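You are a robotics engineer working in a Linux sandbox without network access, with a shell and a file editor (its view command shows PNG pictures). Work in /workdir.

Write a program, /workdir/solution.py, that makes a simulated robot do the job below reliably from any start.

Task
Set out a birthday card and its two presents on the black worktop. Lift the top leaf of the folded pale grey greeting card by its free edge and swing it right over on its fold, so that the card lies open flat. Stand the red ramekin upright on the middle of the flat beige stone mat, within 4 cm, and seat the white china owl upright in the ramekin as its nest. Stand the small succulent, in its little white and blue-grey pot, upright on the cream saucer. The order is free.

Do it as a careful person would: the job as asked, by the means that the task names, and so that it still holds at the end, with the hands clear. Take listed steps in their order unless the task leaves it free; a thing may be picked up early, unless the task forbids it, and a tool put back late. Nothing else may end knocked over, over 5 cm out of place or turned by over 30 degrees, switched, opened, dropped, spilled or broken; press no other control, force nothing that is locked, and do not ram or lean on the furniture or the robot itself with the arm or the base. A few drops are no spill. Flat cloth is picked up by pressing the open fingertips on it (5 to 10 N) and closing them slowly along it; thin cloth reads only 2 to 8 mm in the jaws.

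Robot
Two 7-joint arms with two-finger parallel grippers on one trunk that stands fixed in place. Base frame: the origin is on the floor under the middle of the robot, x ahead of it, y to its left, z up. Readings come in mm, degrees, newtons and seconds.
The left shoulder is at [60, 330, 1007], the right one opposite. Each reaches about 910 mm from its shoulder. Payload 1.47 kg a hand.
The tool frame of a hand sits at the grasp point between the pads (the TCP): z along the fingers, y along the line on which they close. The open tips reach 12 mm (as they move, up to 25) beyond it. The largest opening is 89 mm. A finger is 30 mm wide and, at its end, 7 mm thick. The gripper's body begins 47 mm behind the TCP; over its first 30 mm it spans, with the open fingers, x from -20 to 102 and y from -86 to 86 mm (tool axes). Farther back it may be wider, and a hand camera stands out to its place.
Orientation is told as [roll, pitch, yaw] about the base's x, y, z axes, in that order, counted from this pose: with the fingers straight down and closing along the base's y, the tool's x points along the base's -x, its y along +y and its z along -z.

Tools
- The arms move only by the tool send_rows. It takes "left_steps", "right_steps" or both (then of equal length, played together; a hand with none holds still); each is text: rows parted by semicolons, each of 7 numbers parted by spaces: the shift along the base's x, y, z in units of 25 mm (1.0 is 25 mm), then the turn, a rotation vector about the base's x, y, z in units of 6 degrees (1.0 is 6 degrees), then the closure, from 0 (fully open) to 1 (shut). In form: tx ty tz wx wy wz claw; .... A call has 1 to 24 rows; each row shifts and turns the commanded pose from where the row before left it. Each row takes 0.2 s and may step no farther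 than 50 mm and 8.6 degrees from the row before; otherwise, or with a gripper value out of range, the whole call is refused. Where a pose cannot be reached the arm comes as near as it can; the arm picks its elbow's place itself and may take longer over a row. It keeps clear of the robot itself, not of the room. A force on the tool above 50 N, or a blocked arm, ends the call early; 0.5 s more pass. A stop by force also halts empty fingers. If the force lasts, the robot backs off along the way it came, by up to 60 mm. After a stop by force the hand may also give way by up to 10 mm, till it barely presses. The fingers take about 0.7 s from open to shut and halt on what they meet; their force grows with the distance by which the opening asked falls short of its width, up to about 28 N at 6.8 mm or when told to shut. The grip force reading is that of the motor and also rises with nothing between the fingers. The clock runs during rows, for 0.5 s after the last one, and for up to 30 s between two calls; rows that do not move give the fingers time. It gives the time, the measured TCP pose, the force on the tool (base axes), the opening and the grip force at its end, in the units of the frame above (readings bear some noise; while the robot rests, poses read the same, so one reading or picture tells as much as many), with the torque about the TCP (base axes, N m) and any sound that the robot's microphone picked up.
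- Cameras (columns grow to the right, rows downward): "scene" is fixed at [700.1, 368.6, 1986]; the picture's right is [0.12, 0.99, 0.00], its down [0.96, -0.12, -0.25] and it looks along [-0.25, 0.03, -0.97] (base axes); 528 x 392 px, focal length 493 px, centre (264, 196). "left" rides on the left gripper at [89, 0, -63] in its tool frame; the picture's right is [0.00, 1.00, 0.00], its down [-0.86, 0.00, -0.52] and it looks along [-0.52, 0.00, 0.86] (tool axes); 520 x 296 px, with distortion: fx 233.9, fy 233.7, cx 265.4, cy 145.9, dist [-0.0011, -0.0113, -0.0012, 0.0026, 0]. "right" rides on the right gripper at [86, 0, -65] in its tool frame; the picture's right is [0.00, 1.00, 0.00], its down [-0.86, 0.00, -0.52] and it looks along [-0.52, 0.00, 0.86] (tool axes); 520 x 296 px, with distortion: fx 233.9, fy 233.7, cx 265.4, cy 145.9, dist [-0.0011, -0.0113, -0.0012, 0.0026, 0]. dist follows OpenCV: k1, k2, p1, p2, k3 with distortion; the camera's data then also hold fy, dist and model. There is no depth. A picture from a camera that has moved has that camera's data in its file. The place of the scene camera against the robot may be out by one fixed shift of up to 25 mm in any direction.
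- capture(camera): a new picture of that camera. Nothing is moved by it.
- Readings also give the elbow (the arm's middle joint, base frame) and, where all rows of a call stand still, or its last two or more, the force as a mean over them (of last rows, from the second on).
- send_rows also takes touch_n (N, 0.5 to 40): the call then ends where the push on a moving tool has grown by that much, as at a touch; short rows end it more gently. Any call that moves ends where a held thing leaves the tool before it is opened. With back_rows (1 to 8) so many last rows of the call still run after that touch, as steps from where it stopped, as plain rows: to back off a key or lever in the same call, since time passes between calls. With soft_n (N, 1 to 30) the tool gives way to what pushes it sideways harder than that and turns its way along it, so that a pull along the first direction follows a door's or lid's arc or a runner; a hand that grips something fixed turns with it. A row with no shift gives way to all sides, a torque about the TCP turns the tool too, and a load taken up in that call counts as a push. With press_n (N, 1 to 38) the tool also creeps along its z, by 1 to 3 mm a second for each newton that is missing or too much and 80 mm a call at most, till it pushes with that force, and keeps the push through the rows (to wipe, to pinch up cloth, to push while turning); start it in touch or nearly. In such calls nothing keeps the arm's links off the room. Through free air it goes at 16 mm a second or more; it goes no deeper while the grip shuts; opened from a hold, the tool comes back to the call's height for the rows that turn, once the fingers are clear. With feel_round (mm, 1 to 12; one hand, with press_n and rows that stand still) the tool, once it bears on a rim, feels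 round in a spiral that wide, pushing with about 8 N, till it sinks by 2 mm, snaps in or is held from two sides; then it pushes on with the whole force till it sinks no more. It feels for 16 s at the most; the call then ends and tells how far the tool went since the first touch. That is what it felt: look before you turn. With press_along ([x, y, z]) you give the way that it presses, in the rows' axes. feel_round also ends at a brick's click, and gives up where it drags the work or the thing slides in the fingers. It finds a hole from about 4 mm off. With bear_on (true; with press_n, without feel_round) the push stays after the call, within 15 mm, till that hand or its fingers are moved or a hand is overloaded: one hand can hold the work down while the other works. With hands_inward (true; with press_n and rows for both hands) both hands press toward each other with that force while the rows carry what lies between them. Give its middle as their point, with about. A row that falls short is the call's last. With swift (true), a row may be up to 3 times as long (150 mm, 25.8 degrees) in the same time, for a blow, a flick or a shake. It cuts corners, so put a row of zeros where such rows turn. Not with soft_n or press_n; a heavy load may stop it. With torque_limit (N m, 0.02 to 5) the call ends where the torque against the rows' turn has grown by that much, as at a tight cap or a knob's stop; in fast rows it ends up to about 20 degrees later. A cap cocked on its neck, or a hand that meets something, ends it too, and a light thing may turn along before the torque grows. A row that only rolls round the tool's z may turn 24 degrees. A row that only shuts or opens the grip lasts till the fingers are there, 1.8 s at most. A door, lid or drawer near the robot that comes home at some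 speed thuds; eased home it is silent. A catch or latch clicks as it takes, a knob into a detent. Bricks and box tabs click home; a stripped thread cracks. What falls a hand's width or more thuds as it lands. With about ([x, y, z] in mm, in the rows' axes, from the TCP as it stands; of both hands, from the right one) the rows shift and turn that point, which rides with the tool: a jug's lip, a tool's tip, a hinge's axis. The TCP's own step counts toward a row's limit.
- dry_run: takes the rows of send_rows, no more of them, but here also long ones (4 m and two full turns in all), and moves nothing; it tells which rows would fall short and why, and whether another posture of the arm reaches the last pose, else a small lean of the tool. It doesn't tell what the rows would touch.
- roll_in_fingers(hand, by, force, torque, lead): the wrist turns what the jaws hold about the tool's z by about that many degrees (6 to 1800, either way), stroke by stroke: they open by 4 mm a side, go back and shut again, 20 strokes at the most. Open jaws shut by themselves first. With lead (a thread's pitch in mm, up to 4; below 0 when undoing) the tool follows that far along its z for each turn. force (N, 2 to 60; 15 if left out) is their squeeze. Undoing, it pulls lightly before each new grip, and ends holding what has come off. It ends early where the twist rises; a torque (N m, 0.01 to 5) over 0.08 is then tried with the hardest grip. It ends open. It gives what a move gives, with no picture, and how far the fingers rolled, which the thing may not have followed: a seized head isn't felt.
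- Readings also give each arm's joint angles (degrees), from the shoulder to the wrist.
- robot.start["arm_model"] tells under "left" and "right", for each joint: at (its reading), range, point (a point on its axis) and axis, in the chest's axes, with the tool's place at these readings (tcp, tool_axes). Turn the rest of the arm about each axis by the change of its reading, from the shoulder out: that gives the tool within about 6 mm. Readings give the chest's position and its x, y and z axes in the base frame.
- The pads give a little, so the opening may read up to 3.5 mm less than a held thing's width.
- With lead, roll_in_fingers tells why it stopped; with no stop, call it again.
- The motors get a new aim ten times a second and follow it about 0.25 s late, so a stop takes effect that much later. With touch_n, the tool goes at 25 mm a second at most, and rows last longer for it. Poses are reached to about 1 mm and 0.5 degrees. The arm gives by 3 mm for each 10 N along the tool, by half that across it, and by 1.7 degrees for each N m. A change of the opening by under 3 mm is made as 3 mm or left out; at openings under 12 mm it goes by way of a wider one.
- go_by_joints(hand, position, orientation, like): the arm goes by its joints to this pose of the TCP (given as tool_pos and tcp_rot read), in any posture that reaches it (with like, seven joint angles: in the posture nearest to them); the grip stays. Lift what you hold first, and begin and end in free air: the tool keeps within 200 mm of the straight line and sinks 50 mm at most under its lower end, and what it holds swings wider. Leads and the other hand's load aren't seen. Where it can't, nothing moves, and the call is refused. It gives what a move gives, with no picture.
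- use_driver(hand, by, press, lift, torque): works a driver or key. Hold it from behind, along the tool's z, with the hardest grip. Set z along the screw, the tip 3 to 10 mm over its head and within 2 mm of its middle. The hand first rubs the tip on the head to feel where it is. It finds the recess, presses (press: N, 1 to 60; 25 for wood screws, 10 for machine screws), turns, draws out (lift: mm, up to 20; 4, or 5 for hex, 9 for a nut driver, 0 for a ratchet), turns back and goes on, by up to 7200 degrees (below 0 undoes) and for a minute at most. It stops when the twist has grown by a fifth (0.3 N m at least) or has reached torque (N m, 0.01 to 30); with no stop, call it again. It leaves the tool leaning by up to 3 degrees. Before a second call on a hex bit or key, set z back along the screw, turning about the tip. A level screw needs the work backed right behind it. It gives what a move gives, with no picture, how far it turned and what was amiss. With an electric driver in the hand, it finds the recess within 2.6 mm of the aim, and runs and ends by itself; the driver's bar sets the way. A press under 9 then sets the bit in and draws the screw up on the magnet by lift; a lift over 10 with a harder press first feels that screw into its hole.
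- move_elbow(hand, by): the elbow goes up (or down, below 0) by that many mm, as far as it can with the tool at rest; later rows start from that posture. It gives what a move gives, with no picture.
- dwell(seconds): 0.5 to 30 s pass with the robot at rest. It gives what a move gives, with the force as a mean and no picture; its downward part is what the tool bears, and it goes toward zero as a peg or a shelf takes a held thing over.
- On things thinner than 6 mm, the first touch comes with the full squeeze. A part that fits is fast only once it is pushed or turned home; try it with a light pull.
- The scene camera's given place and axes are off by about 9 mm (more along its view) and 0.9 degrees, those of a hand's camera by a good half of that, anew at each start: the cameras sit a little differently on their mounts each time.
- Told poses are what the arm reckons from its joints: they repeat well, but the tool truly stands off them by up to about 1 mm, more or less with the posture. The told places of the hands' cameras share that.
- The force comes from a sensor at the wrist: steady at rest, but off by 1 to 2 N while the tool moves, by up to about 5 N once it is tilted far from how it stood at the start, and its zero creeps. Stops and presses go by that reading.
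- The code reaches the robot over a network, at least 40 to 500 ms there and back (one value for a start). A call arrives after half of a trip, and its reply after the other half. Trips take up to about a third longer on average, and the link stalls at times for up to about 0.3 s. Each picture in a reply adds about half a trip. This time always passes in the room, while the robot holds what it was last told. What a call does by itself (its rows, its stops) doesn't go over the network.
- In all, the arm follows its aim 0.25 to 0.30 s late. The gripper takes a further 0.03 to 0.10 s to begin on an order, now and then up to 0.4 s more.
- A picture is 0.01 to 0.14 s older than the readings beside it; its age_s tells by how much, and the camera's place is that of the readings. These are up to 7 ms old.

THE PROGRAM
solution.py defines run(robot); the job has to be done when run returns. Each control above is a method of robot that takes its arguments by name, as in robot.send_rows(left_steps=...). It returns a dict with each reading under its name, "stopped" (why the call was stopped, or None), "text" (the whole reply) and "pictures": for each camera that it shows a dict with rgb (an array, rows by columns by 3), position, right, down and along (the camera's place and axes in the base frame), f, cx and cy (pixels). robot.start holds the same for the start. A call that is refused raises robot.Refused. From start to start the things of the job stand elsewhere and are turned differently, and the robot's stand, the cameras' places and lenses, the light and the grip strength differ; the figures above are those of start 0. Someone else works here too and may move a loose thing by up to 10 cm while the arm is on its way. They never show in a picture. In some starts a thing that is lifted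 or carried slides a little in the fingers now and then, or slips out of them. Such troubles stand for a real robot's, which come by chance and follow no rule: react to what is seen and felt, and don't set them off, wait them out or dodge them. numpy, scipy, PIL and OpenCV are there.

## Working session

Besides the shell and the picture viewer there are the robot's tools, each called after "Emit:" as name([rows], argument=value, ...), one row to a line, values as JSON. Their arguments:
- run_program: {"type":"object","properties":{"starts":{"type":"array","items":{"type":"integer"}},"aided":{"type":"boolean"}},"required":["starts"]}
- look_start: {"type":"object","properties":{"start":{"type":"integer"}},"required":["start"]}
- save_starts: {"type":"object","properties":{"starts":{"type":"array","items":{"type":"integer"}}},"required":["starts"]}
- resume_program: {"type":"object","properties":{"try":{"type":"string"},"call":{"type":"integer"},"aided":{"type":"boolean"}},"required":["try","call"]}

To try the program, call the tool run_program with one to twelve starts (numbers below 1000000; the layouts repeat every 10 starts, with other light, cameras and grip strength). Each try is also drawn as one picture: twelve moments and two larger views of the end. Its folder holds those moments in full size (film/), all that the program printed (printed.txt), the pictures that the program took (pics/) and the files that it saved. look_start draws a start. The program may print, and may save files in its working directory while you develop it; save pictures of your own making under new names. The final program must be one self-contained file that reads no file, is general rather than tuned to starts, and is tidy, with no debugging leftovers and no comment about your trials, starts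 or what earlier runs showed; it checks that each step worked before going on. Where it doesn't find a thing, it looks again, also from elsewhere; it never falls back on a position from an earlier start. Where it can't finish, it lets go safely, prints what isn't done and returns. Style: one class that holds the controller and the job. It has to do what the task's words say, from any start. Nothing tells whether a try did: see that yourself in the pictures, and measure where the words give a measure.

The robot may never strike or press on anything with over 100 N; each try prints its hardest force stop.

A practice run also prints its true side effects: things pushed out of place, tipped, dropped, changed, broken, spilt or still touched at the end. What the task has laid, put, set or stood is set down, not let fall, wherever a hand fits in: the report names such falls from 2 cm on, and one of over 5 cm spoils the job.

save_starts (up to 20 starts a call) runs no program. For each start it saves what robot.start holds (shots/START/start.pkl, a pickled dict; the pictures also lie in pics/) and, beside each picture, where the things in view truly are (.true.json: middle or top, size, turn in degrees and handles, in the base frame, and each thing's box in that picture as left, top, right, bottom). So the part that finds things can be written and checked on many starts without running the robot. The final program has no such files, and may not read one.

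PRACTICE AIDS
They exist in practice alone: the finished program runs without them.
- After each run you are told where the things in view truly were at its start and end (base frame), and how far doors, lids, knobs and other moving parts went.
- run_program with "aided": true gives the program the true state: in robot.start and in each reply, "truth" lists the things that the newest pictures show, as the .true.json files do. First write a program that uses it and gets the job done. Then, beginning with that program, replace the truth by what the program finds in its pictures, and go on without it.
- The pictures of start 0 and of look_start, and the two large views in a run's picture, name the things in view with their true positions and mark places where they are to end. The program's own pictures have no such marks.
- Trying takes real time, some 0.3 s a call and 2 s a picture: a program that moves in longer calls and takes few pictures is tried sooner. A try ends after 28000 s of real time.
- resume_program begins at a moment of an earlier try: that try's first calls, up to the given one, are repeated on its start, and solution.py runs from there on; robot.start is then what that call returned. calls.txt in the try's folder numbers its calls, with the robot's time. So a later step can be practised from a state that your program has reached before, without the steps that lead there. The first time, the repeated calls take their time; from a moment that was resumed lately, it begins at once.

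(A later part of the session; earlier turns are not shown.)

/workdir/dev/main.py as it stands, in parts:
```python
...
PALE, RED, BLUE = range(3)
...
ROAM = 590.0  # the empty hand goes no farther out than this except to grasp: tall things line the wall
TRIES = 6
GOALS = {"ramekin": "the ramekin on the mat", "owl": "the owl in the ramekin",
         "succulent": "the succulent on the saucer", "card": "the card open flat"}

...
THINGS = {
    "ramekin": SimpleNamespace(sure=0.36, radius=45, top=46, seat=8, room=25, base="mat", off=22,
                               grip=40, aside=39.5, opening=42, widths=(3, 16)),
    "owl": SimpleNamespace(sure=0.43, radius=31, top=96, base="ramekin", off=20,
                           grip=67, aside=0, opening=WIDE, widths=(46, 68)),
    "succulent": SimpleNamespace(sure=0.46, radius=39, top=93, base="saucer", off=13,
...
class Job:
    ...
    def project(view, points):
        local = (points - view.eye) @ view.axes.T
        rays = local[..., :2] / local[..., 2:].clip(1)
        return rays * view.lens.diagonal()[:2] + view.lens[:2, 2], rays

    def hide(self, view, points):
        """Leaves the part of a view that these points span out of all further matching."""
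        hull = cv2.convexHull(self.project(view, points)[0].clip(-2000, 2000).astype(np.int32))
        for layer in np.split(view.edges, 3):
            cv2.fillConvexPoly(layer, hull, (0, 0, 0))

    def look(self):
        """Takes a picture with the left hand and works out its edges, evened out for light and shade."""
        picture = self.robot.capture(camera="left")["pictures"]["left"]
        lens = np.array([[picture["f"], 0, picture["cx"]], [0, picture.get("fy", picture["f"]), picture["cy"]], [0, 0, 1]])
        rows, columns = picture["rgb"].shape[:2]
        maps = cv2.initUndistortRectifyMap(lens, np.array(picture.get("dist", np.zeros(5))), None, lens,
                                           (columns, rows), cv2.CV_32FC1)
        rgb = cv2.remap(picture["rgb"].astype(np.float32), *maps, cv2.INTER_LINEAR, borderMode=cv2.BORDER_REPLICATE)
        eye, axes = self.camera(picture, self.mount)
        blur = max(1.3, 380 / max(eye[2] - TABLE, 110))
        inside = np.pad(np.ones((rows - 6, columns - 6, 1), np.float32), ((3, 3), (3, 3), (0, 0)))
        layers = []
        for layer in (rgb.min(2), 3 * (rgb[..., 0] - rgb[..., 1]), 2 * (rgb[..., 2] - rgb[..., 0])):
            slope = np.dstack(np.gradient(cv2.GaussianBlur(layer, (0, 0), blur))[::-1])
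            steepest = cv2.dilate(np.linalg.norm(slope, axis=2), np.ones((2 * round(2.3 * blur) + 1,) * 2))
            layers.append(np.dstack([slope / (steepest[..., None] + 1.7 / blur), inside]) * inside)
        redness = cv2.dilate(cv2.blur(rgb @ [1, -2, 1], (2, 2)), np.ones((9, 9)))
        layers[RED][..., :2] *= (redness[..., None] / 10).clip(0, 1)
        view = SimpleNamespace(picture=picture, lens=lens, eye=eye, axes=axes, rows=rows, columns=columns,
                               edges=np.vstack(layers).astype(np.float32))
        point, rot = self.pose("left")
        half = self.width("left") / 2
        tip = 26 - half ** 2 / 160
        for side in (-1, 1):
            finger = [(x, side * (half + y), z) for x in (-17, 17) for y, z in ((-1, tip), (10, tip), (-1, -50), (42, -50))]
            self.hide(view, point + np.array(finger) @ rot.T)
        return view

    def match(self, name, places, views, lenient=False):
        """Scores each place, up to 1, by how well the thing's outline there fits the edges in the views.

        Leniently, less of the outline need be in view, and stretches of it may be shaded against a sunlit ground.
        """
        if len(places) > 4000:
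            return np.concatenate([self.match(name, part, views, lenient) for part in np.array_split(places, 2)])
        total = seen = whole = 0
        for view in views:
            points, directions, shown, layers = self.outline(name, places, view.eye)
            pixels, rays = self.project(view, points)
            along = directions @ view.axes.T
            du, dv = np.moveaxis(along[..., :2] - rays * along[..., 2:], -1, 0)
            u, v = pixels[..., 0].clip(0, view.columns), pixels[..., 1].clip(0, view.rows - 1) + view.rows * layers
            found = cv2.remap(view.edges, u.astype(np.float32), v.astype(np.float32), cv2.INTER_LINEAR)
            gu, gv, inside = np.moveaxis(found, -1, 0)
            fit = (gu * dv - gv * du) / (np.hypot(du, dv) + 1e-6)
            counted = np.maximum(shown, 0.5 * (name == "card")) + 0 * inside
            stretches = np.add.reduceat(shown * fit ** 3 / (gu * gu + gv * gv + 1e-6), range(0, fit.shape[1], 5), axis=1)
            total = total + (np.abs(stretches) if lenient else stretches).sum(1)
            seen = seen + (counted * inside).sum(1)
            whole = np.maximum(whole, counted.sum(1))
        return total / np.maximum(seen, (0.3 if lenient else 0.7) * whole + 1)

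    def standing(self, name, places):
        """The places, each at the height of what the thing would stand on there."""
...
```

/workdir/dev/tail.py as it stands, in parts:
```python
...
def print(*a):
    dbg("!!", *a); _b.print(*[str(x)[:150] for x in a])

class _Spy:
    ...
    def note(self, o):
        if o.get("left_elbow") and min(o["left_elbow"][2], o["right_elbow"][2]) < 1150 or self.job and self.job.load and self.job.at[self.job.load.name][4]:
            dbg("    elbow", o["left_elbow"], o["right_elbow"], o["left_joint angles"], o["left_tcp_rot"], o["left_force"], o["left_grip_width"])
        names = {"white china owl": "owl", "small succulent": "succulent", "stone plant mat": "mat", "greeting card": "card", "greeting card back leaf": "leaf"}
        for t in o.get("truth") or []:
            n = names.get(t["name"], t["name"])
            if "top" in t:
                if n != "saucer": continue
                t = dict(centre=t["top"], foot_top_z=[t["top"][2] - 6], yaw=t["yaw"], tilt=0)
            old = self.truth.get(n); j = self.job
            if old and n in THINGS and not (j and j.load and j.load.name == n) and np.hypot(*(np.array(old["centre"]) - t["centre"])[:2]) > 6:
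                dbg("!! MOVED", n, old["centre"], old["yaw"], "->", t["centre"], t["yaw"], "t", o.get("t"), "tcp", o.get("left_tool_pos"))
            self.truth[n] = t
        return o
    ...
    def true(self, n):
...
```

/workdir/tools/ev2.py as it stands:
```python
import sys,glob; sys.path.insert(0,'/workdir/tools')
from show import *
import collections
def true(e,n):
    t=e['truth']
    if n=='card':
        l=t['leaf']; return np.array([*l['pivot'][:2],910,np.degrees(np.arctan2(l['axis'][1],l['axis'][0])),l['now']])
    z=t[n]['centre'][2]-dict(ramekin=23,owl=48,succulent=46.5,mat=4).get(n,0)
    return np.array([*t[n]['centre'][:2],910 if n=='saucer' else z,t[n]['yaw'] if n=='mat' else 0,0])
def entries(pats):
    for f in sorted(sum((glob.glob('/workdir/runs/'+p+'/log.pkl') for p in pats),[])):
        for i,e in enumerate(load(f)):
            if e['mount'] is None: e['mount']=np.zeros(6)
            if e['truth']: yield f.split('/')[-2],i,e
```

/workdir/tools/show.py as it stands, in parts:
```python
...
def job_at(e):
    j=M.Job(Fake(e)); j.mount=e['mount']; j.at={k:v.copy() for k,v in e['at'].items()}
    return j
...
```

View /workdir/view/a.png

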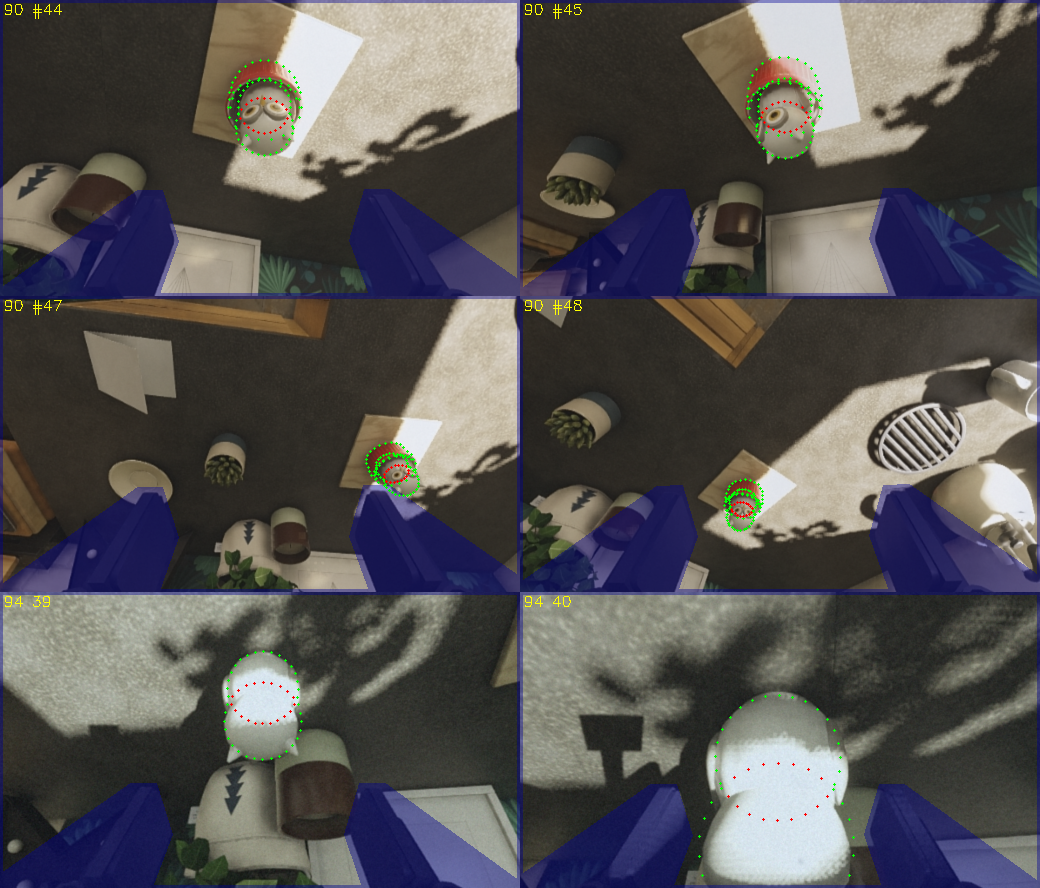

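```bash
cd /workdir; grep -h "^grasp succ" runs/022_*/dbg.txt | cut -c1-100; sed -i 's/^        if o.get("left_elbow") and min(o\["left_elbow"\]\[2\], o\["right_elbow"\]\[2\]) < 1150 or self.job and self.job.load and self.job.at\[self.job.load.name\]\[4\]:/        if o.get("stopped"): dbg("    stop", o["stopped"][:40], o["left_tool_pos"], o["left_force"], o["left_torque"])\n        if o.get("left_elbow") and (o["left_elbow"][2] < 1150 or o["right_elbow"][2] < 1080):/' dev/tail.py; grep -c '"    stop"' dev/tail.py
python3 - <<'EOF'
s=open('/workdir/dev/main.py').read()
def rep(a,b,n=1):
    global s
    assert s.count(a)==n,(s.count(a),a)
    s=s.replace(a,b)
rep('''np.dstack([slope / (steepest[..., None] + 1.7 / blur), inside]) * inside)''','''np.dstack([slope / (steepest[..., None] + 1.7 / blur), inside, 0 * inside]) * inside)''')
rep('''        view = SimpleNamespace(picture=picture''','''        pale = cv2.GaussianBlur(rgb.min(2), (0, 0), blur)
        darker_side = cv2.erode(pale, np.ones((2 * round(1.5 * blur) + 1,) * 2))
        layers[PALE][..., 3] = ((darker_side / (np.percentile(pale, 20) + 5) - G0) / G1).clip(0, 1)
        view = SimpleNamespace(picture=picture''')
rep('''(0, 0, 0))
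''','''(0, 0, 0, 0))
''')
rep('''gu, gv, inside = np''','''gu, gv, inside, either = np''')
rep('''            total = total + (np.abs(stretches) if lenient else stretches).sum(1)
''','''            either = np.add.reduceat(either, range(0, fit.shape[1], 5), axis=1) / 5
            total = total + (stretches - (2 if lenient else LAM * either) * stretches.clip(None, 0)).sum(1)
''')
rep('''TRIES = 6
''','''TRIES = 6
LAM, G0, G1 = 1.8, 1.3, 0.6
''')
open('/workdir/dev/main_x.py','w').write(s)
EOF
cat > tools/ev3.py <<'EOF'
import sys; sys.path.insert(0,'/workdir/tools'); sys.path.insert(0,'/workdir/dev')
import main_x; sys.modules['main']=main_x
from ev2 import *
np.set_printoptions(suppress=True,precision=2,linewidth=200)
lams=(0,1,1.8)
res=collections.defaultdict(list)
for r,i,e in entries(['022_*','013_*','014_start6[3]','014_start7[02]','021_*']):
    if e['load'] or not e['mount'].any() or i>100: continue
    j=job_at(e); v=None
    for n in ('owl','succulent','saucer','mat','ramekin'):
        if n not in e['truth'] or e['truth'][n].get('tilt',0)>20: continue
        t=true(e,n)
        if not ('inspect' in e['tag'] or 'confirm' in e['tag']): continue
        v=v or j.look()
        px,ray=j.project(v,t[:3]+[0,0,M.THINGS[n].top/2])
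        if abs(ray[0])>.25 or abs(ray[1])>.5 or (t[:3]-v.eye)@v.axes[2]<0: continue
        for b in ('mat','saucer','ramekin'):
            if b in e['truth']: j.at[b]=true(e,b)
        row=[]
        for lam in lams:
            M.LAM=lam
            g=t+np.array([(a,b,0,0,0) for a in range(-4,5,2) for b in range(-4,5,2)])
            s=j.match(n,g,[v]).max()
            g=j.standing(n,t+np.array([(a,b,0,0,0) for a in range(-100,101,5) for b in range(-100,101,5) if max(abs(a),abs(b))>12]))
            row+=[s,j.match(n,g,[v]).max()]
        kind='grasp' if e['tag'].startswith('confirm<grasp') or (e['state']['left_tool_pos'][2]<1000) else 'view'
        res[n+(' nest' if n=='owl' and t[2]>920 else ''),kind].append((r,i,np.array(row)))
for k,v in sorted(res.items()):
    A=np.array([x[2] for x in v]); print(k,len(v),'true min',A[:,0::2].min(0),'p10',np.percentile(A[:,0::2],10,axis=0),'false max',A[:,1::2].max(0),'p90',np.percentile(A[:,1::2],90,axis=0),'margin min',(A[:,0::2]-A[:,1::2]).min(0))
    for x in sorted(v,key=lambda x:x[2][4]-x[2][5])[:2]: print('     ',x[0],x[1],x[2])
EOF
time python3 tools/ev3.py
```

```text
grasp succulent (10, 0) [  1.8 180.7 -18.2] [  3.8  63.7 -38.2]
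grasp succulent (20, 0) [  2.7 248.1 -27.4] [ 23.   88.2 -57.7]
grasp succulent (20, 0) [  2.4 169.  -23.7] [ 16.9 103.  -49.4]
grasp succulent (20, 0) [  0.6 161.3 -33.7] [ 12.9 103.  -49.4]
grasp succulent (20, 0) [  2.7 266.1 -26.8] [ 19.1  78.2 -57.8]
grasp succulent (0, 0) [  3.9 137.8 -38.9] [  5.9  75.4 -59.3]
grasp succulent (20, 0) [  1.7 133.  -17.1] [  3.6 136.7 -36.4]
grasp succulent (20, 0) [  2.5 104.1 -19.3] [  3.4 137.4 -33.8]
grasp succulent (10, 0) [  8.8  43.3 -32.2] [  5.2  47.7 -52.5]
grasp succulent (20, 0) [  2.4 227.  -23.6] [ 13.9  96.  -44.9]
grasp succulent (0, 0) [  4.  107.7 -39.9] [  5.9  70.4 -58.9]
1
('mat', 'grasp') 1 true min [0.46 0.46 0.46] p10 [0.46 0.46 0.46] false max [0.28 0.28 0.3 ] p90 [0.28 0.28 0.3 ] margin min [0.18 0.18 0.16]
      014_start63 47 [0.46 0.28 0.46 0.28 0.46 0.3 ]
('mat', 'view') 139 true min [0.6 0.6 0.6] p10 [0.69 0.69 0.69] false max [0.61 0.61 0.61] p90 [0.55 0.55 0.56] margin min [0.12 0.12 0.12]
      022_start90 51 [0.65 0.53 0.65 0.53 0.65 0.53]
      022_start90 44 [0.6  0.48 0.6  0.48 0.6  0.48]
('owl', 'grasp') 33 true min [0.39 0.39 0.39] p10 [0.4 0.4 0.4] false max [0.48 0.48 0.48] p90 [0.46 0.46 0.46] margin min [-0.08 -0.08 -0.08]
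      022_start94 47 [0.4  0.47 0.4  0.47 0.4  0.47]
      022_start94 68 [0.4  0.47 0.4  0.47 0.4  0.47]
('owl', 'view') 109 true min [0.26 0.26 0.26] p10 [0.46 0.46 0.47] false max [0.54 0.54 0.54] p90 [0.32 0.32 0.33] margin min [0.05 0.05 0.05]
      014_start72 19 [0.59 0.54 0.59 0.54 0.59 0.54]
      022_start97 19 [0.26 0.18 0.26 0.18 0.26 0.2 ]
('owl nest', 'grasp') 1 true min [0.48 0.48 0.48] p10 [0.48 0.48 0.48] false max [0.26 0.26 0.26] p90 [0.26 0.26 0.26] margin min [0.22 0.22 0.22]
      014_start63 47 [0.48 0.26 0.48 0.26 0.48 0.26]
('owl nest', 'view') 33 true min [0.   0.1  0.24] p10 [0.09 0.19 0.31] false max [0.36 0.36 0.36] p90 [0.33 0.34 0.35] margin min [-0.28 -0.19 -0.1 ]
      022_start90 70 [0.   0.25 0.1  0.27 0.24 0.33]
      022_start90 68 [0.   0.28 0.13 0.32 0.28 0.36]
('ramekin', 'grasp') 1 true min [0.46 0.46 0.46] p10 [0.46 0.46 0.46] false max [0.1  0.1  0.12] p90 [0.1  0.1  0.12] margin min [0.36 0.36 0.34]
      014_start63 47 [0.46 0.1  0.46 0.1  0.46 0.12]
('ramekin', 'view') 156 true min [0.41 0.42 0.43] p10 [0.53 0.53 0.54] false max [0.17 0.18 0.21] p90 [0.14 0.14 0.16] margin min [0.28 0.29 0.26]
      022_start90 70 [0.47 0.15 0.47 0.18 0.47 0.21]
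      022_start90 69 [0.46 0.17 0.47 0.18 0.47 0.19]
('saucer', 'grasp') 13 true min [-0.01 -0.01 -0.01] p10 [0.17 0.18 0.19] false max [0.5 0.5 0.5] p90 [0.49 0.49 0.49] margin min [-0.25 -0.25 -0.25]
      022_start98 65 [-0.01  0.24 -0.01  0.24 -0.01  0.24]
      022_start92 66 [0.15 0.27 0.17 0.29 0.18 0.3 ]
('saucer', 'view') 115 true min [0. 0. 0.] p10 [0.46 0.47 0.48] false max [0.52 0.52 0.52] p90 [0.32 0.32 0.33] margin min [-0.13 -0.13 -0.13]
      022_start96 67 [0.   0.13 0.   0.13 0.   0.13]
      013_start65 59 [0.   0.12 0.   0.12 0.   0.12]
('succulent', 'grasp') 22 true min [0.01 0.01 0.01] p10 [0.11 0.11 0.11] false max [0.33 0.33 0.33] p90 [0.29 0.29 0.29] margin min [-0.18 -0.18 -0.18]
      022_start97 57 [0.09 0.27 0.09 0.27 0.09 0.27]
      022_start93 59 [0.01 0.17 0.01 0.17 0.01 0.17]
('succulent', 'view') 157 true min [0. 0. 0.] p10 [0.44 0.48 0.48] false max [0.45 0.45 0.45] p90 [0.28 0.28 0.3 ] margin min [-0.21 -0.21 -0.21]
      013_start63 92 [0.01 0.22 0.01 0.22 0.01 0.22]
      013_start67 60 [0.08 0.29 0.08 0.29 0.08 0.29]
real	3m45.608s
user	3m24.992s
sys	0m11.278s
```

```bash
cd /workdir; ls; ls dev tools; wc -l dev/main.py dev/main_x.py; diff dev/main.py dev/main_x.py
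```

```text
dev
pics
runs
shots
solution.py
start0
tools
view
dev:
base.py
e1.py
e2.py
e3.py
e4.py
e5.py
est.pkl
m1.py
m2.py
m3.py
main.py
main_v1.py
main_v2.py
main_v3.py
main_v4.py
main_x.py
mounts.pkl
tail.py
vis.py

tools:
build.sh
cam.py
cases.py
ev.py
ev2.py
ev3.py
kin.py
logs.py
mont.py
ov1.py
ov2.py
over.py
r1.py
show.py
sum.sh
truemount.py
  939 dev/main.py
  944 dev/main_x.py
 1883 total
31a32
> LAM, G0, G1 = 1.8, 1.3, 0.6
280c281
<             cv2.fillConvexPoly(layer, hull, (0, 0, 0))
---
>             cv2.fillConvexPoly(layer, hull, (0, 0, 0, 0))
297c298
<             layers.append(np.dstack([slope / (steepest[..., None] + 1.7 / blur), inside]) * inside)
---
>             layers.append(np.dstack([slope / (steepest[..., None] + 1.7 / blur), inside, 0 * inside]) * inside)
299a301,303
>         pale = cv2.GaussianBlur(rgb.min(2), (0, 0), blur)
>         darker_side = cv2.erode(pale, np.ones((2 * round(1.5 * blur) + 1,) * 2))
>         layers[PALE][..., 3] = ((darker_side / (np.percentile(pale, 20) + 5) - G0) / G1).clip(0, 1)
325c329
<             gu, gv, inside = np.moveaxis(found, -1, 0)
---
>             gu, gv, inside, either = np.moveaxis(found, -1, 0)
329c333,334
<             total = total + (np.abs(stretches) if lenient else stretches).sum(1)
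---
>             either = np.add.reduceat(either, range(0, fit.shape[1], 5), axis=1) / 5
>             total = total + (stretches - (2 if lenient else LAM * either) * stretches.clip(None, 0)).sum(1)
```

```bash
cd /workdir; sed -n 1,480p dev/main_x.py
```

```text
"""Sets out a birthday card and its two presents on the worktop.

Things are found by matching their outlines in the pictures of the left hand's camera.
The left hand carries the presents, low over the worktop, and sets them down by touch.
It also raises the card's top leaf and holds the lower one while the right hand swings it over.

Lengths are in mm and angles in degrees. A hand's pose is (point, rotation matrix); a thing's
place is (x, y, z, heading, angle), taken under its middle or, for the card, on its fold. The angle
is that of the card's top leaf, or the tilt of a present: 0, or 90 if it has fallen on its side.
"""
import itertools
from types import SimpleNamespace

import cv2
import numpy as np
from scipy.optimize import least_squares
from scipy.sparse import coo_matrix
from scipy.sparse.csgraph import dijkstra
from scipy.spatial.transform import Rotation

TABLE = 910.0
SHOULDER = {"left": np.array([60.0, 330.0, 1007.0]), "right": np.array([60.0, -330.0, 1007.0])}
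CAMERA = np.array([89.0, 0.0, -63.0])
UP = np.array([0.0, 0.0, 1.0])
DOWN = np.diag([-1.0, 1.0, -1.0])
WIDE = 89.0
LEAF, SPINE = 147.0, 105.0
PALE, RED, BLUE = range(3)
LOW = 23.0  # height at which a load is carried
ROAM = 590.0  # the empty hand goes no farther out than this except to grasp: tall things line the wall
TRIES = 6
LAM, G0, G1 = 1.8, 1.3, 0.6
GOALS = {"ramekin": "the ramekin on the mat", "owl": "the owl in the ramekin",
         "succulent": "the succulent on the saucer", "card": "the card open flat"}

# sure: outline score that proves the thing; seat: height of the floor that it offers, out to `room`;
# grip, aside: where the fingers take it; widths: what they then read; off: how far off its base it may end.
THINGS = {
    "ramekin": SimpleNamespace(sure=0.36, radius=45, top=46, seat=8, room=25, base="mat", off=22,
                               grip=40, aside=39.5, opening=42, widths=(3, 16)),
    "owl": SimpleNamespace(sure=0.43, radius=31, top=96, base="ramekin", off=20,
                           grip=67, aside=0, opening=WIDE, widths=(46, 68)),
    "succulent": SimpleNamespace(sure=0.46, radius=39, top=93, base="saucer", off=13,
                                 grip=52, aside=0, opening=WIDE, widths=(70, 83)),
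    "saucer": SimpleNamespace(sure=0.42, radius=75, top=20, seat=6, room=45),
    "mat": SimpleNamespace(sure=0.56, radius=128, top=8, seat=8, room=105),
    "card": SimpleNamespace(sure=0.50),
}


def turn(axes, degrees):
    return Rotation.from_euler(axes, degrees, degrees=True).as_matrix()


def attitude(yaw, lean, roll=0.0):
    """Fingers down, then leaning ahead (which lowers the camera) and to the left, all turned by yaw."""
    return turn("yxz", [-lean, roll, yaw]) @ DOWN


def sweep(first, last, count):
    """Poses from one (x, y, z, yaw, lean, roll) to another, however far the hand turns between them."""
    return [(stage[:3], attitude(*stage[3:])) for stage in np.linspace(first, last, count)]


def bearing(point):
    """Direction of a point from the left shoulder."""
    x, y = point[:2] - SHOULDER["left"][:2]
    return np.degrees(np.arctan2(y, x))


def apart(a, b):
    return np.linalg.norm(a[..., :2] - b[..., :2], axis=-1)


def slack(hand, point, rot):
    """How much reach the arm has to spare at a pose."""
    wrist = point - 247 * rot[:, 2] - SHOULDER[hand]
    return 649 - np.hypot(wrist @ rot[:, 2], np.linalg.norm(wrist @ rot[:, :2]) - 76)


class Job:
    """The controller and the job. A step that goes wrong raises RuntimeError and is tried again."""

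    def __init__(self, robot):
        self.robot = robot
        self.now = robot.start
        self.opening = {"left": WIDE, "right": WIDE}
        self.mount = np.zeros(6)
        self.at = {}
        self.home = {}
        self.load = None
        self.seated = set()
        self.bumps = 0

    # Moving

    def pose(self, hand):
        return np.array(self.now[hand + "_tool_pos"]), turn("xyz", self.now[hand + "_tcp_rot"]) @ DOWN

    def width(self, hand):
        return self.now[hand + "_grip_width"]

    def rows(self, hand, poses, step, swing):
        """Rows that lead a hand through poses, each at most step long and turning by at most swing."""
        point, rot = self.pose(hand)
        rows = []
        for goal, aim in poses:
            shift, spin = goal - point, Rotation.from_matrix(aim @ rot.T).as_rotvec(degrees=True)
            count = int(np.ceil(max(np.linalg.norm(shift) / step, np.linalg.norm(spin) / swing, 1e-3)))
            row = [*shift / count / 25, *spin / count / 6, 1 - self.opening[hand] / WIDE]
            rows += [" ".join(f"{value:.4f}" for value in row)] * count
            point, rot = goal, aim
        return rows

    def follow(self, hand, poses, step=40, miss=8, **options):
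        """Leads a hand through poses; tells whether a touch that was asked for ended the move."""
        rows = self.rows(hand, poses, step, 8)
        for first in range(0, len(rows), 24):
            self.now = self.robot.send_rows(**{hand + "_steps": ";".join(rows[first:first + 24])}, **options)
            if self.now["stopped"]:
                if "as much as was asked" in self.now["stopped"]:
                    return True
                raise RuntimeError(self.now["stopped"])
        if np.linalg.norm(self.pose(hand)[0] - poses[-1][0]) > miss:
            raise RuntimeError(f"the {hand} hand fell short")
        return False

    def shift(self, hand, by, **options):
        point, rot = self.pose(hand)
        return self.follow(hand, [(point + by, rot)], **options)

    def grip(self, hand, opening):
        self.opening[hand] = opening
        self.shift(hand, 0)
        return self.width(hand)

    def rise(self, hand):
        """Draws a hand back along its fingers and up, clear of all that stands on the worktop."""
        point, rot = self.pose(hand)
        height = TABLE + 160 - point[2]
        if height > 15:
            back = point - rot[:, 2] * min(height / max(-rot[2, 2], 0.1), 40 + 80 * (rot[2, 2] < -0.85))
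            self.follow(hand, [(back, rot), (np.array([*back[:2], TABLE + 160]), rot)], step=20, miss=40)

    def rest(self, hand, heading=0):
        """Takes a hand to a high place near its shoulder, with the elbow back in the arm's plane."""
        self.rise(hand)
        beyond = self.pose(hand)[0][0] - (ROAM - 60)
        if beyond > 10:
            self.shift(hand, [-beyond, 0, 0], miss=np.inf)
        side = 1 if hand == "left" else -1
        point = SHOULDER[hand] + turn("z", heading) @ np.array([380, 0, 190.0])
        self.now = self.robot.go_by_joints(hand=hand, position=point.tolist(), orientation=[0, 0, heading - 30],
                                           like=[-side * heading, -15, 0, 96, 0, 99, side * 150])

    def travel(self, point, rot, opening=WIDE):
        """Takes the empty left hand to a pose above the things."""
        self.rise("left")
        if abs(self.now["left_joint angles"][2]) > 35:
            self.rest("left", bearing(point))
        self.opening["left"] = opening
        self.follow("left", [(point, rot)], miss=np.inf)

    # Outlines: edge points, their directions (the stronger side on the left), which show, and their colour layer

    @staticmethod
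    def round_outline(name, fallen, away, height):
        """Outline of a round thing that stands at the origin, for eyes at (away, 0, height)."""
        zero = np.zeros_like(away)
        parts = []

        def arc(radius, z, middle, half, count, layer, sign=1):
            a = middle + half * np.linspace(-1, 1, 2 * count + 1)[1::2] + zero
            points = np.stack([radius * np.cos(a), radius * np.sin(a), z + 0 * a], -1)
            parts.append((points, sign * np.cross(UP, points), (half > 0) + 0 * a, layer))

        def wall(low, high, count, layer):
            (r0, z0), (r1, z1) = low, high
            graze = np.arccos(((r0 + (r1 - r0) / (z1 - z0) * (height - z0)) / away).clip(-1, 1))
            t = np.linspace(0, 1, 2 * count + 1)[1::2] + zero
            for side in (-1, 1):
                out = np.stack([np.cos(graze) + 0 * t, side * np.sin(graze) + 0 * t, 0 * t], -1)
                along = (r1 - r0) * out + (z1 - z0) * UP
                parts.append((r0 * out + z0 * UP + t[..., None] * along, side * along, (graze > 0.5) + 0 * t, layer))
            return graze

        def ball(z, radius, other_z, other_radius):
            ray, other = (np.stack([-away, zero, level - height], -1) for level in (z, other_z))
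            distance = np.linalg.norm(ray, axis=-1, keepdims=True).clip(radius + 5)
            across = np.array([0, 1.0, 0])
            up = np.cross(across, ray / distance)
            a = np.linspace(0, 2 * np.pi, 28, endpoint=False)[:, None]
            rim = radius / np.sqrt(1 - (radius / distance) ** 2) * (np.cos(a) * across + np.sin(a) * up)
            passes = np.linalg.norm(np.cross(ray + rim, other), axis=-1) / np.linalg.norm(ray + rim, axis=-1)
            parts.append((rim + z * UP, np.cos(a) * up - np.sin(a) * across, passes > other_radius, PALE))

        if name == "ramekin":
            arc(42.8, 2, 0, wall((42.8, 2), (45.5, 42), 3, RED), 10, RED)
            arc(42.4, 47, 0, np.pi / 2, 12, RED, -1)
            arc(40, 47, 0, np.pi / 2, 10, PALE, -1)
            arc(42.4, 47, np.pi, np.pi / 2, 8, PALE)
        elif name == "succulent":
            graze = wall((39, 35.5), (39, 71), 5, PALE)
            arc(39, 1, 0, graze, 6, BLUE)
            arc(39, 35.5, 0, graze, 12, PALE)
            arc(*((39, 71) if fallen else (33.5, 71)), 0, 1.5, 8, PALE, -1)
        elif name == "saucer":
            arc(75, 20, 0, np.pi, 40, PALE)
        elif fallen:
            graze = wall((21, 0), (30, 16), 2, PALE)
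            wall((30, 16), (31.5, 33), 2, PALE)
            wall((31.5, 33), (25, 57), 3, PALE)
            arc(21, 0, 0, graze * (height > 0), 7, PALE)
            arc(21, 0, np.pi, (np.pi - graze) * (height <= 0), 7, PALE, -1)
            ball(68, 28.5, 35, 31.5)
        else:
            ball(67, 30.5, 27, 31.5)
            ball(27, 31.5, 67, 30.5)
        points, directions, shown, layers = zip(*parts)
        layers = np.repeat(layers, [part.shape[1] for part in shown])
        return np.hstack(points), np.hstack(directions), np.hstack(shown), layers

    @staticmethod
    def rectangle(x, near, far, z, count):
        corners = np.array([(x, near, z), (x, far, z), (-x, far, z), (-x, near, z)], float)
        sides = np.roll(corners, -1, 0) - corners
        t = np.linspace(0, 1, 2 * count + 1)[1::2, None]
        return (corners[:, None] + t * sides[:, None]).reshape(-1, 3), np.repeat(sides, count, 0)

    def card_outline(self, eyes, angles):
        """Outline of the card with its fold along x; an edge that lies against the other leaf doesn't show."""
        edge, along = self.rectangle(SPINE / 2, 0, LEAF, 0, 8)
        leaves = [turn("x", 0 * angles[:, None]), turn("x", angles[:, None])]
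        parts = []
        for own, other in (leaves, leaves[::-1]):
            points = edge[:24] @ own.transpose(0, 2, 1)
            source, target = eyes[:, None] @ other, points @ other
            hit = source + (target - source) * source[..., 2:] / (source - target + 1e-6)[..., 2:]
            facing = np.sign((eyes * own[..., 2]).sum(1))[:, None, None]
            clear = (np.abs(hit[..., :2] - [0, LEAF / 2]) > [SPINE / 2, LEAF / 2]).any(-1)
            parts.append((points, facing * along[:24] @ own.transpose(0, 2, 1), clear))
        parts.append((edge[24:] + 0 * facing, along[24:] + 0 * facing, np.repeat(facing[..., 0] > 0, 8, 1)))
        return *map(np.hstack, zip(*parts)), PALE

    def outline(self, name, places, eye):
        origins, frames = places[:, :3], turn("z", places[:, 3:4])
        fallen = name != "card" and places[0, 4] > 0
        if fallen:
            frames = frames @ turn("y", 90)
            origins = origins + THINGS[name].radius * UP - THINGS[name].top / 2 * frames[..., 2]
        eyes = ((eye - origins)[:, None] @ frames)[:, 0]
        if name == "mat":
            points, directions, shown, layers = *self.rectangle(99, -81.5, 81.5, 8, 10), 1.0, PALE
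        elif name == "card":
            points, directions, shown, layers = self.card_outline(eyes, places[:, 4])
        else:
            frames = frames @ turn("z", np.degrees(np.arctan2(eyes[:, 1:2], eyes[:, :1])))
            away = np.hypot(eyes[:, :1], eyes[:, 1:2]) + 1e-3
            points, directions, shown, layers = self.round_outline(name, fallen, away, eyes[:, 2:])
        back = frames.transpose(0, 2, 1)
        return origins[:, None] + points @ back, directions @ back, shown, layers

    # Seeing

    @staticmethod
    def camera(picture, mount):
        """Place and axes of a camera that sits off its told pose by mount: a shift and a turn."""
        axes = np.array([picture[key] for key in ("right", "down", "along")], float)
        return picture["position"] + mount[:3] @ axes, Rotation.from_rotvec(mount[3:], degrees=True).as_matrix() @ axes

    @staticmethod
    def project(view, points):
        local = (points - view.eye) @ view.axes.T
        rays = local[..., :2] / local[..., 2:].clip(1)
        return rays * view.lens.diagonal()[:2] + view.lens[:2, 2], rays

    def hide(self, view, points):
        """Leaves the part of a view that these points span out of all further matching."""
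        hull = cv2.convexHull(self.project(view, points)[0].clip(-2000, 2000).astype(np.int32))
        for layer in np.split(view.edges, 3):
            cv2.fillConvexPoly(layer, hull, (0, 0, 0, 0))

    def look(self):
        """Takes a picture with the left hand and works out its edges, evened out for light and shade."""
        picture = self.robot.capture(camera="left")["pictures"]["left"]
        lens = np.array([[picture["f"], 0, picture["cx"]], [0, picture.get("fy", picture["f"]), picture["cy"]], [0, 0, 1]])
        rows, columns = picture["rgb"].shape[:2]
        maps = cv2.initUndistortRectifyMap(lens, np.array(picture.get("dist", np.zeros(5))), None, lens,
                                           (columns, rows), cv2.CV_32FC1)
        rgb = cv2.remap(picture["rgb"].astype(np.float32), *maps, cv2.INTER_LINEAR, borderMode=cv2.BORDER_REPLICATE)
        eye, axes = self.camera(picture, self.mount)
        blur = max(1.3, 380 / max(eye[2] - TABLE, 110))
        inside = np.pad(np.ones((rows - 6, columns - 6, 1), np.float32), ((3, 3), (3, 3), (0, 0)))
        layers = []
        for layer in (rgb.min(2), 3 * (rgb[..., 0] - rgb[..., 1]), 2 * (rgb[..., 2] - rgb[..., 0])):
            slope = np.dstack(np.gradient(cv2.GaussianBlur(layer, (0, 0), blur))[::-1])
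            steepest = cv2.dilate(np.linalg.norm(slope, axis=2), np.ones((2 * round(2.3 * blur) + 1,) * 2))
            layers.append(np.dstack([slope / (steepest[..., None] + 1.7 / blur), inside, 0 * inside]) * inside)
        redness = cv2.dilate(cv2.blur(rgb @ [1, -2, 1], (2, 2)), np.ones((9, 9)))
        layers[RED][..., :2] *= (redness[..., None] / 10).clip(0, 1)
        pale = cv2.GaussianBlur(rgb.min(2), (0, 0), blur)
        darker_side = cv2.erode(pale, np.ones((2 * round(1.5 * blur) + 1,) * 2))
        layers[PALE][..., 3] = ((darker_side / (np.percentile(pale, 20) + 5) - G0) / G1).clip(0, 1)
        view = SimpleNamespace(picture=picture, lens=lens, eye=eye, axes=axes, rows=rows, columns=columns,
                               edges=np.vstack(layers).astype(np.float32))
        point, rot = self.pose("left")
        half = self.width("left") / 2
        tip = 26 - half ** 2 / 160
        for side in (-1, 1):
            finger = [(x, side * (half + y), z) for x in (-17, 17) for y, z in ((-1, tip), (10, tip), (-1, -50), (42, -50))]
            self.hide(view, point + np.array(finger) @ rot.T)
        return view

    def match(self, name, places, views, lenient=False):
        """Scores each place, up to 1, by how well the thing's outline there fits the edges in the views.

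        Leniently, less of the outline need be in view, and stretches of it may be shaded against a sunlit ground.
        """
        if len(places) > 4000:
            return np.concatenate([self.match(name, part, views, lenient) for part in np.array_split(places, 2)])
        total = seen = whole = 0
        for view in views:
            points, directions, shown, layers = self.outline(name, places, view.eye)
            pixels, rays = self.project(view, points)
            along = directions @ view.axes.T
            du, dv = np.moveaxis(along[..., :2] - rays * along[..., 2:], -1, 0)
            u, v = pixels[..., 0].clip(0, view.columns), pixels[..., 1].clip(0, view.rows - 1) + view.rows * layers
            found = cv2.remap(view.edges, u.astype(np.float32), v.astype(np.float32), cv2.INTER_LINEAR)
            gu, gv, inside, either = np.moveaxis(found, -1, 0)
            fit = (gu * dv - gv * du) / (np.hypot(du, dv) + 1e-6)
            counted = np.maximum(shown, 0.5 * (name == "card")) + 0 * inside
            stretches = np.add.reduceat(shown * fit ** 3 / (gu * gu + gv * gv + 1e-6), range(0, fit.shape[1], 5), axis=1)
            either = np.add.reduceat(either, range(0, fit.shape[1], 5), axis=1) / 5
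            total = total + (stretches - (2 if lenient else LAM * either) * stretches.clip(None, 0)).sum(1)
            seen = seen + (counted * inside).sum(1)
            whole = np.maximum(whole, counted.sum(1))
        return total / np.maximum(seen, (0.3 if lenient else 0.7) * whole + 1)

    def standing(self, name, places):
        """The places, each at the height of what the thing would stand on there."""
        places = np.array(places, float)
        places[..., 2] = TABLE
        if hasattr(THINGS[name], "base"):
            for base in ("mat", "saucer", "ramekin"):
                if base != name and base in self.at:
                    on = apart(places, self.at[base]) < THINGS[base].room
                    places[..., 2] = np.where(on, self.at[base][2] + THINGS[base].seat, places[..., 2])
        return places

    def search(self, name, views, centre, spans, steps, count=3):
        """The best places and their scores, from a grid round centre. Without a step in z the thing stands."""
        def scored(places):
            places = places if steps[2] else self.standing(name, places)
            return places, self.match(name, places, views)

        lines = [c + s * np.arange(-(w // s), w // s + 1) if s else [c] for c, w, s in zip(centre, spans, steps)]
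        grid, scores = scored(np.stack(np.meshgrid(*lines), -1).reshape(-1, 5))
        moves = np.array(list(itertools.product(*[(0, -s, s) if s else (0,) for s in steps])))
        found = []
        for _ in range(count):
            place, scale = grid[scores.argmax()], 0.5
            scores[(np.abs(grid - place) <= 2.5 * np.array(steps) + [0, 0, 99, 0, 0]).all(1)] = -1
            for _ in range(12):
                near, fits = scored(place + scale * moves)
                place = near[fits.argmax()]
                scale /= 2 if fits.argmax() == 0 else 1
                if scale < 0.05:
                    break
            found.append((place, fits.max()))
        return sorted(found, key=lambda pair: -pair[1])

    def spot(self, name, views):
        """Looks for a thing at its known place and, failing that, round it; tells whether it shows."""
        known, sure = self.at[name], THINGS[name].sure
        turning = name == "mat" or bool(known[4])
        if not any((np.abs(self.project(view, known[:3])[1]) < [2.0, 1.5]).all() for view in views):
            return False
        place, score = self.search(name, views, known, (6, 6, 0, 0, 0), (3, 3, 0, 2 * turning, 0), 1)[0]
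        if score < sure + 0.1:
            step = 7 if turning else 4
            other, better = self.search(name, views, known, (112, 112, 0, 18, 0), (step, step, 0, 6 * turning, 0))[0]
            if better > max(sure, score + 0.05):
                place, score = other, better
        if score > 0.8 * sure:
            self.at[name] = place
        return self.match(name, place[None], views, lenient=True)[0] > 0.6 * sure

    def confirm(self, name, tolerance):
        """Takes a picture and makes sure that the thing is still where the hand is going."""
        known = self.at[name]
        if not self.spot(name, [self.look()]) or apart(known, self.at[name]) > tolerance:
            raise RuntimeError(f"the {name} is no longer where it was")

    def view(self, target, distance, swing, aside=0.0):
        """Looks at a point, with the hand turned by swing from the arm's direction."""
        for lean in range(0, 45, 5):
            rot = attitude(bearing(target) - swing, lean)
            ray = rot @ np.array([-0.42, aside, 0.91])
            point = target - distance * ray / np.linalg.norm(ray) - rot @ CAMERA
            point = point.clip([-np.inf, -np.inf, TABLE + 160], [ROAM, np.inf, np.inf])
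            if slack("left", point, rot) > 25:
                break
        self.travel(point, rot)
        return self.look()

    def survey(self, variant=0):
        """Views of the whole worktop from high up; each variant looks from other places."""
        headings, lean = (((-14, 22, 58), 2), ((68, 38, 5, -30), 10), ((-25, 12, 48), -8))[variant]
        views = []
        for heading in headings:
            self.travel(SHOULDER["left"] + turn("z", heading) @ np.array([295 + 4 * lean, 0, 280.0]), attitude(heading - 15, lean))
            views.append(self.look())
        return views

    def candidates(self, name, views):
        """The likeliest places of a thing anywhere in the left arm's field. Uncalibrated views are taken singly."""
        if len(views) > 1 and not self.mount.any():
            return sorted((self.candidates(name, [view])[0] for view in views), key=lambda pair: -pair[1])
        if name == "card":
            angle = self.at[name][4] if name in self.at else 32
            return self.search(name, views, (450, 160, 0, 0, angle), (230, 300, 0, 30, 0), (9, 9, 0, 6, 3))
        steps = (10, 10, 0, 7.5, 0) if name == "mat" else (6, 6, 0, 0, 0)
        return self.search(name, views, (500, 370, 0, 0, 0), (300, 540, 0, 90, 0), steps, 5)[:3]

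    def posture(self, name, views):
        """The place of a tall present near its known one: upright, unless it clearly shows on its side."""
        known = self.at[name]
        upright = np.array([*known[:3], 0, 0])
        score = self.search(name, views, upright, (12, 12, 0, 0, 0), (4, 4, 0, 0, 0), 1)[0][1]
        if score < THINGS[name].sure + 0.1 or known[4]:
            fallen, better = self.search(name, views, [*known[:3], 0, 90], (63, 63, 0, 180, 0), (7, 7, 0, 15, 0), 6)[0]
            nested = "ramekin" in self.at and apart(fallen, self.at["ramekin"]) < 65
            if better > max(0.55, score + 0.1) and not nested:
                return fallen
        return upright

    def inspect(self, name, least):
        """Looks at a thing closely, from other sides if need be; tells whether it showed with the least score."""
        for swing in (20, 60, 35):
            known = self.at[name]
            if name == "card":
                middle = known[:3] + turn("z", known[3]) @ np.array([0, 40, 20.0])
                views = [self.view(middle, 290, swing + 35), self.view(middle, 290, swing - 5)]
                self.at[name] = self.search(name, views, [*known[:4], 100], (5, 5, 0, 0, 84), (5, 5, 0, 2, 4))[0][0]
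                if self.match(name, self.at[name][None], views)[0] < THINGS[name].sure:
                    self.at[name] = known
            else:
                views = [self.view(known[:3] + THINGS[name].top / 2 * UP, 270, swing)]
            if name in ("owl", "succulent"):
                self.at[name] = self.posture(name, views)
            if self.spot(name, views) and apart(known, self.at[name]) < 30:
                if self.match(name, self.at[name][None], views)[0] > least:
                    return True
        return False

    def find(self, name, views=None):
        """Makes sure where a thing is; if it isn't at its known place, searches the worktop for it."""
        sure = THINGS[name].sure
        if name in self.at and self.inspect(name, 0 if name in self.seated else 0.75 * sure):
            return
        for variant in range(3):
            for place, score in self.candidates(name, self.survey(variant) if variant or not views else views):
                self.at[name] = place
                if score > 0.5 * sure and self.inspect(name, sure * (1 - 0.1 * variant)):
                    return
        del self.at[name]
        raise RuntimeError(f"the {name} can't be found")

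    def overview(self, names):
        """Brings the places of things up to date."""
        views = self.survey()
        for name in names:
            if name not in self.at or not self.spot(name, views):
                self.attempt(self.find, name, views)

    def calibrate(self, twist):
        """Finds how the hand's camera really sits on its mount, from the ramekin as seen from four sides."""
        self.at.clear()
        self.find("ramekin")
        foot, middle = self.at["ramekin"], 35 * UP
```

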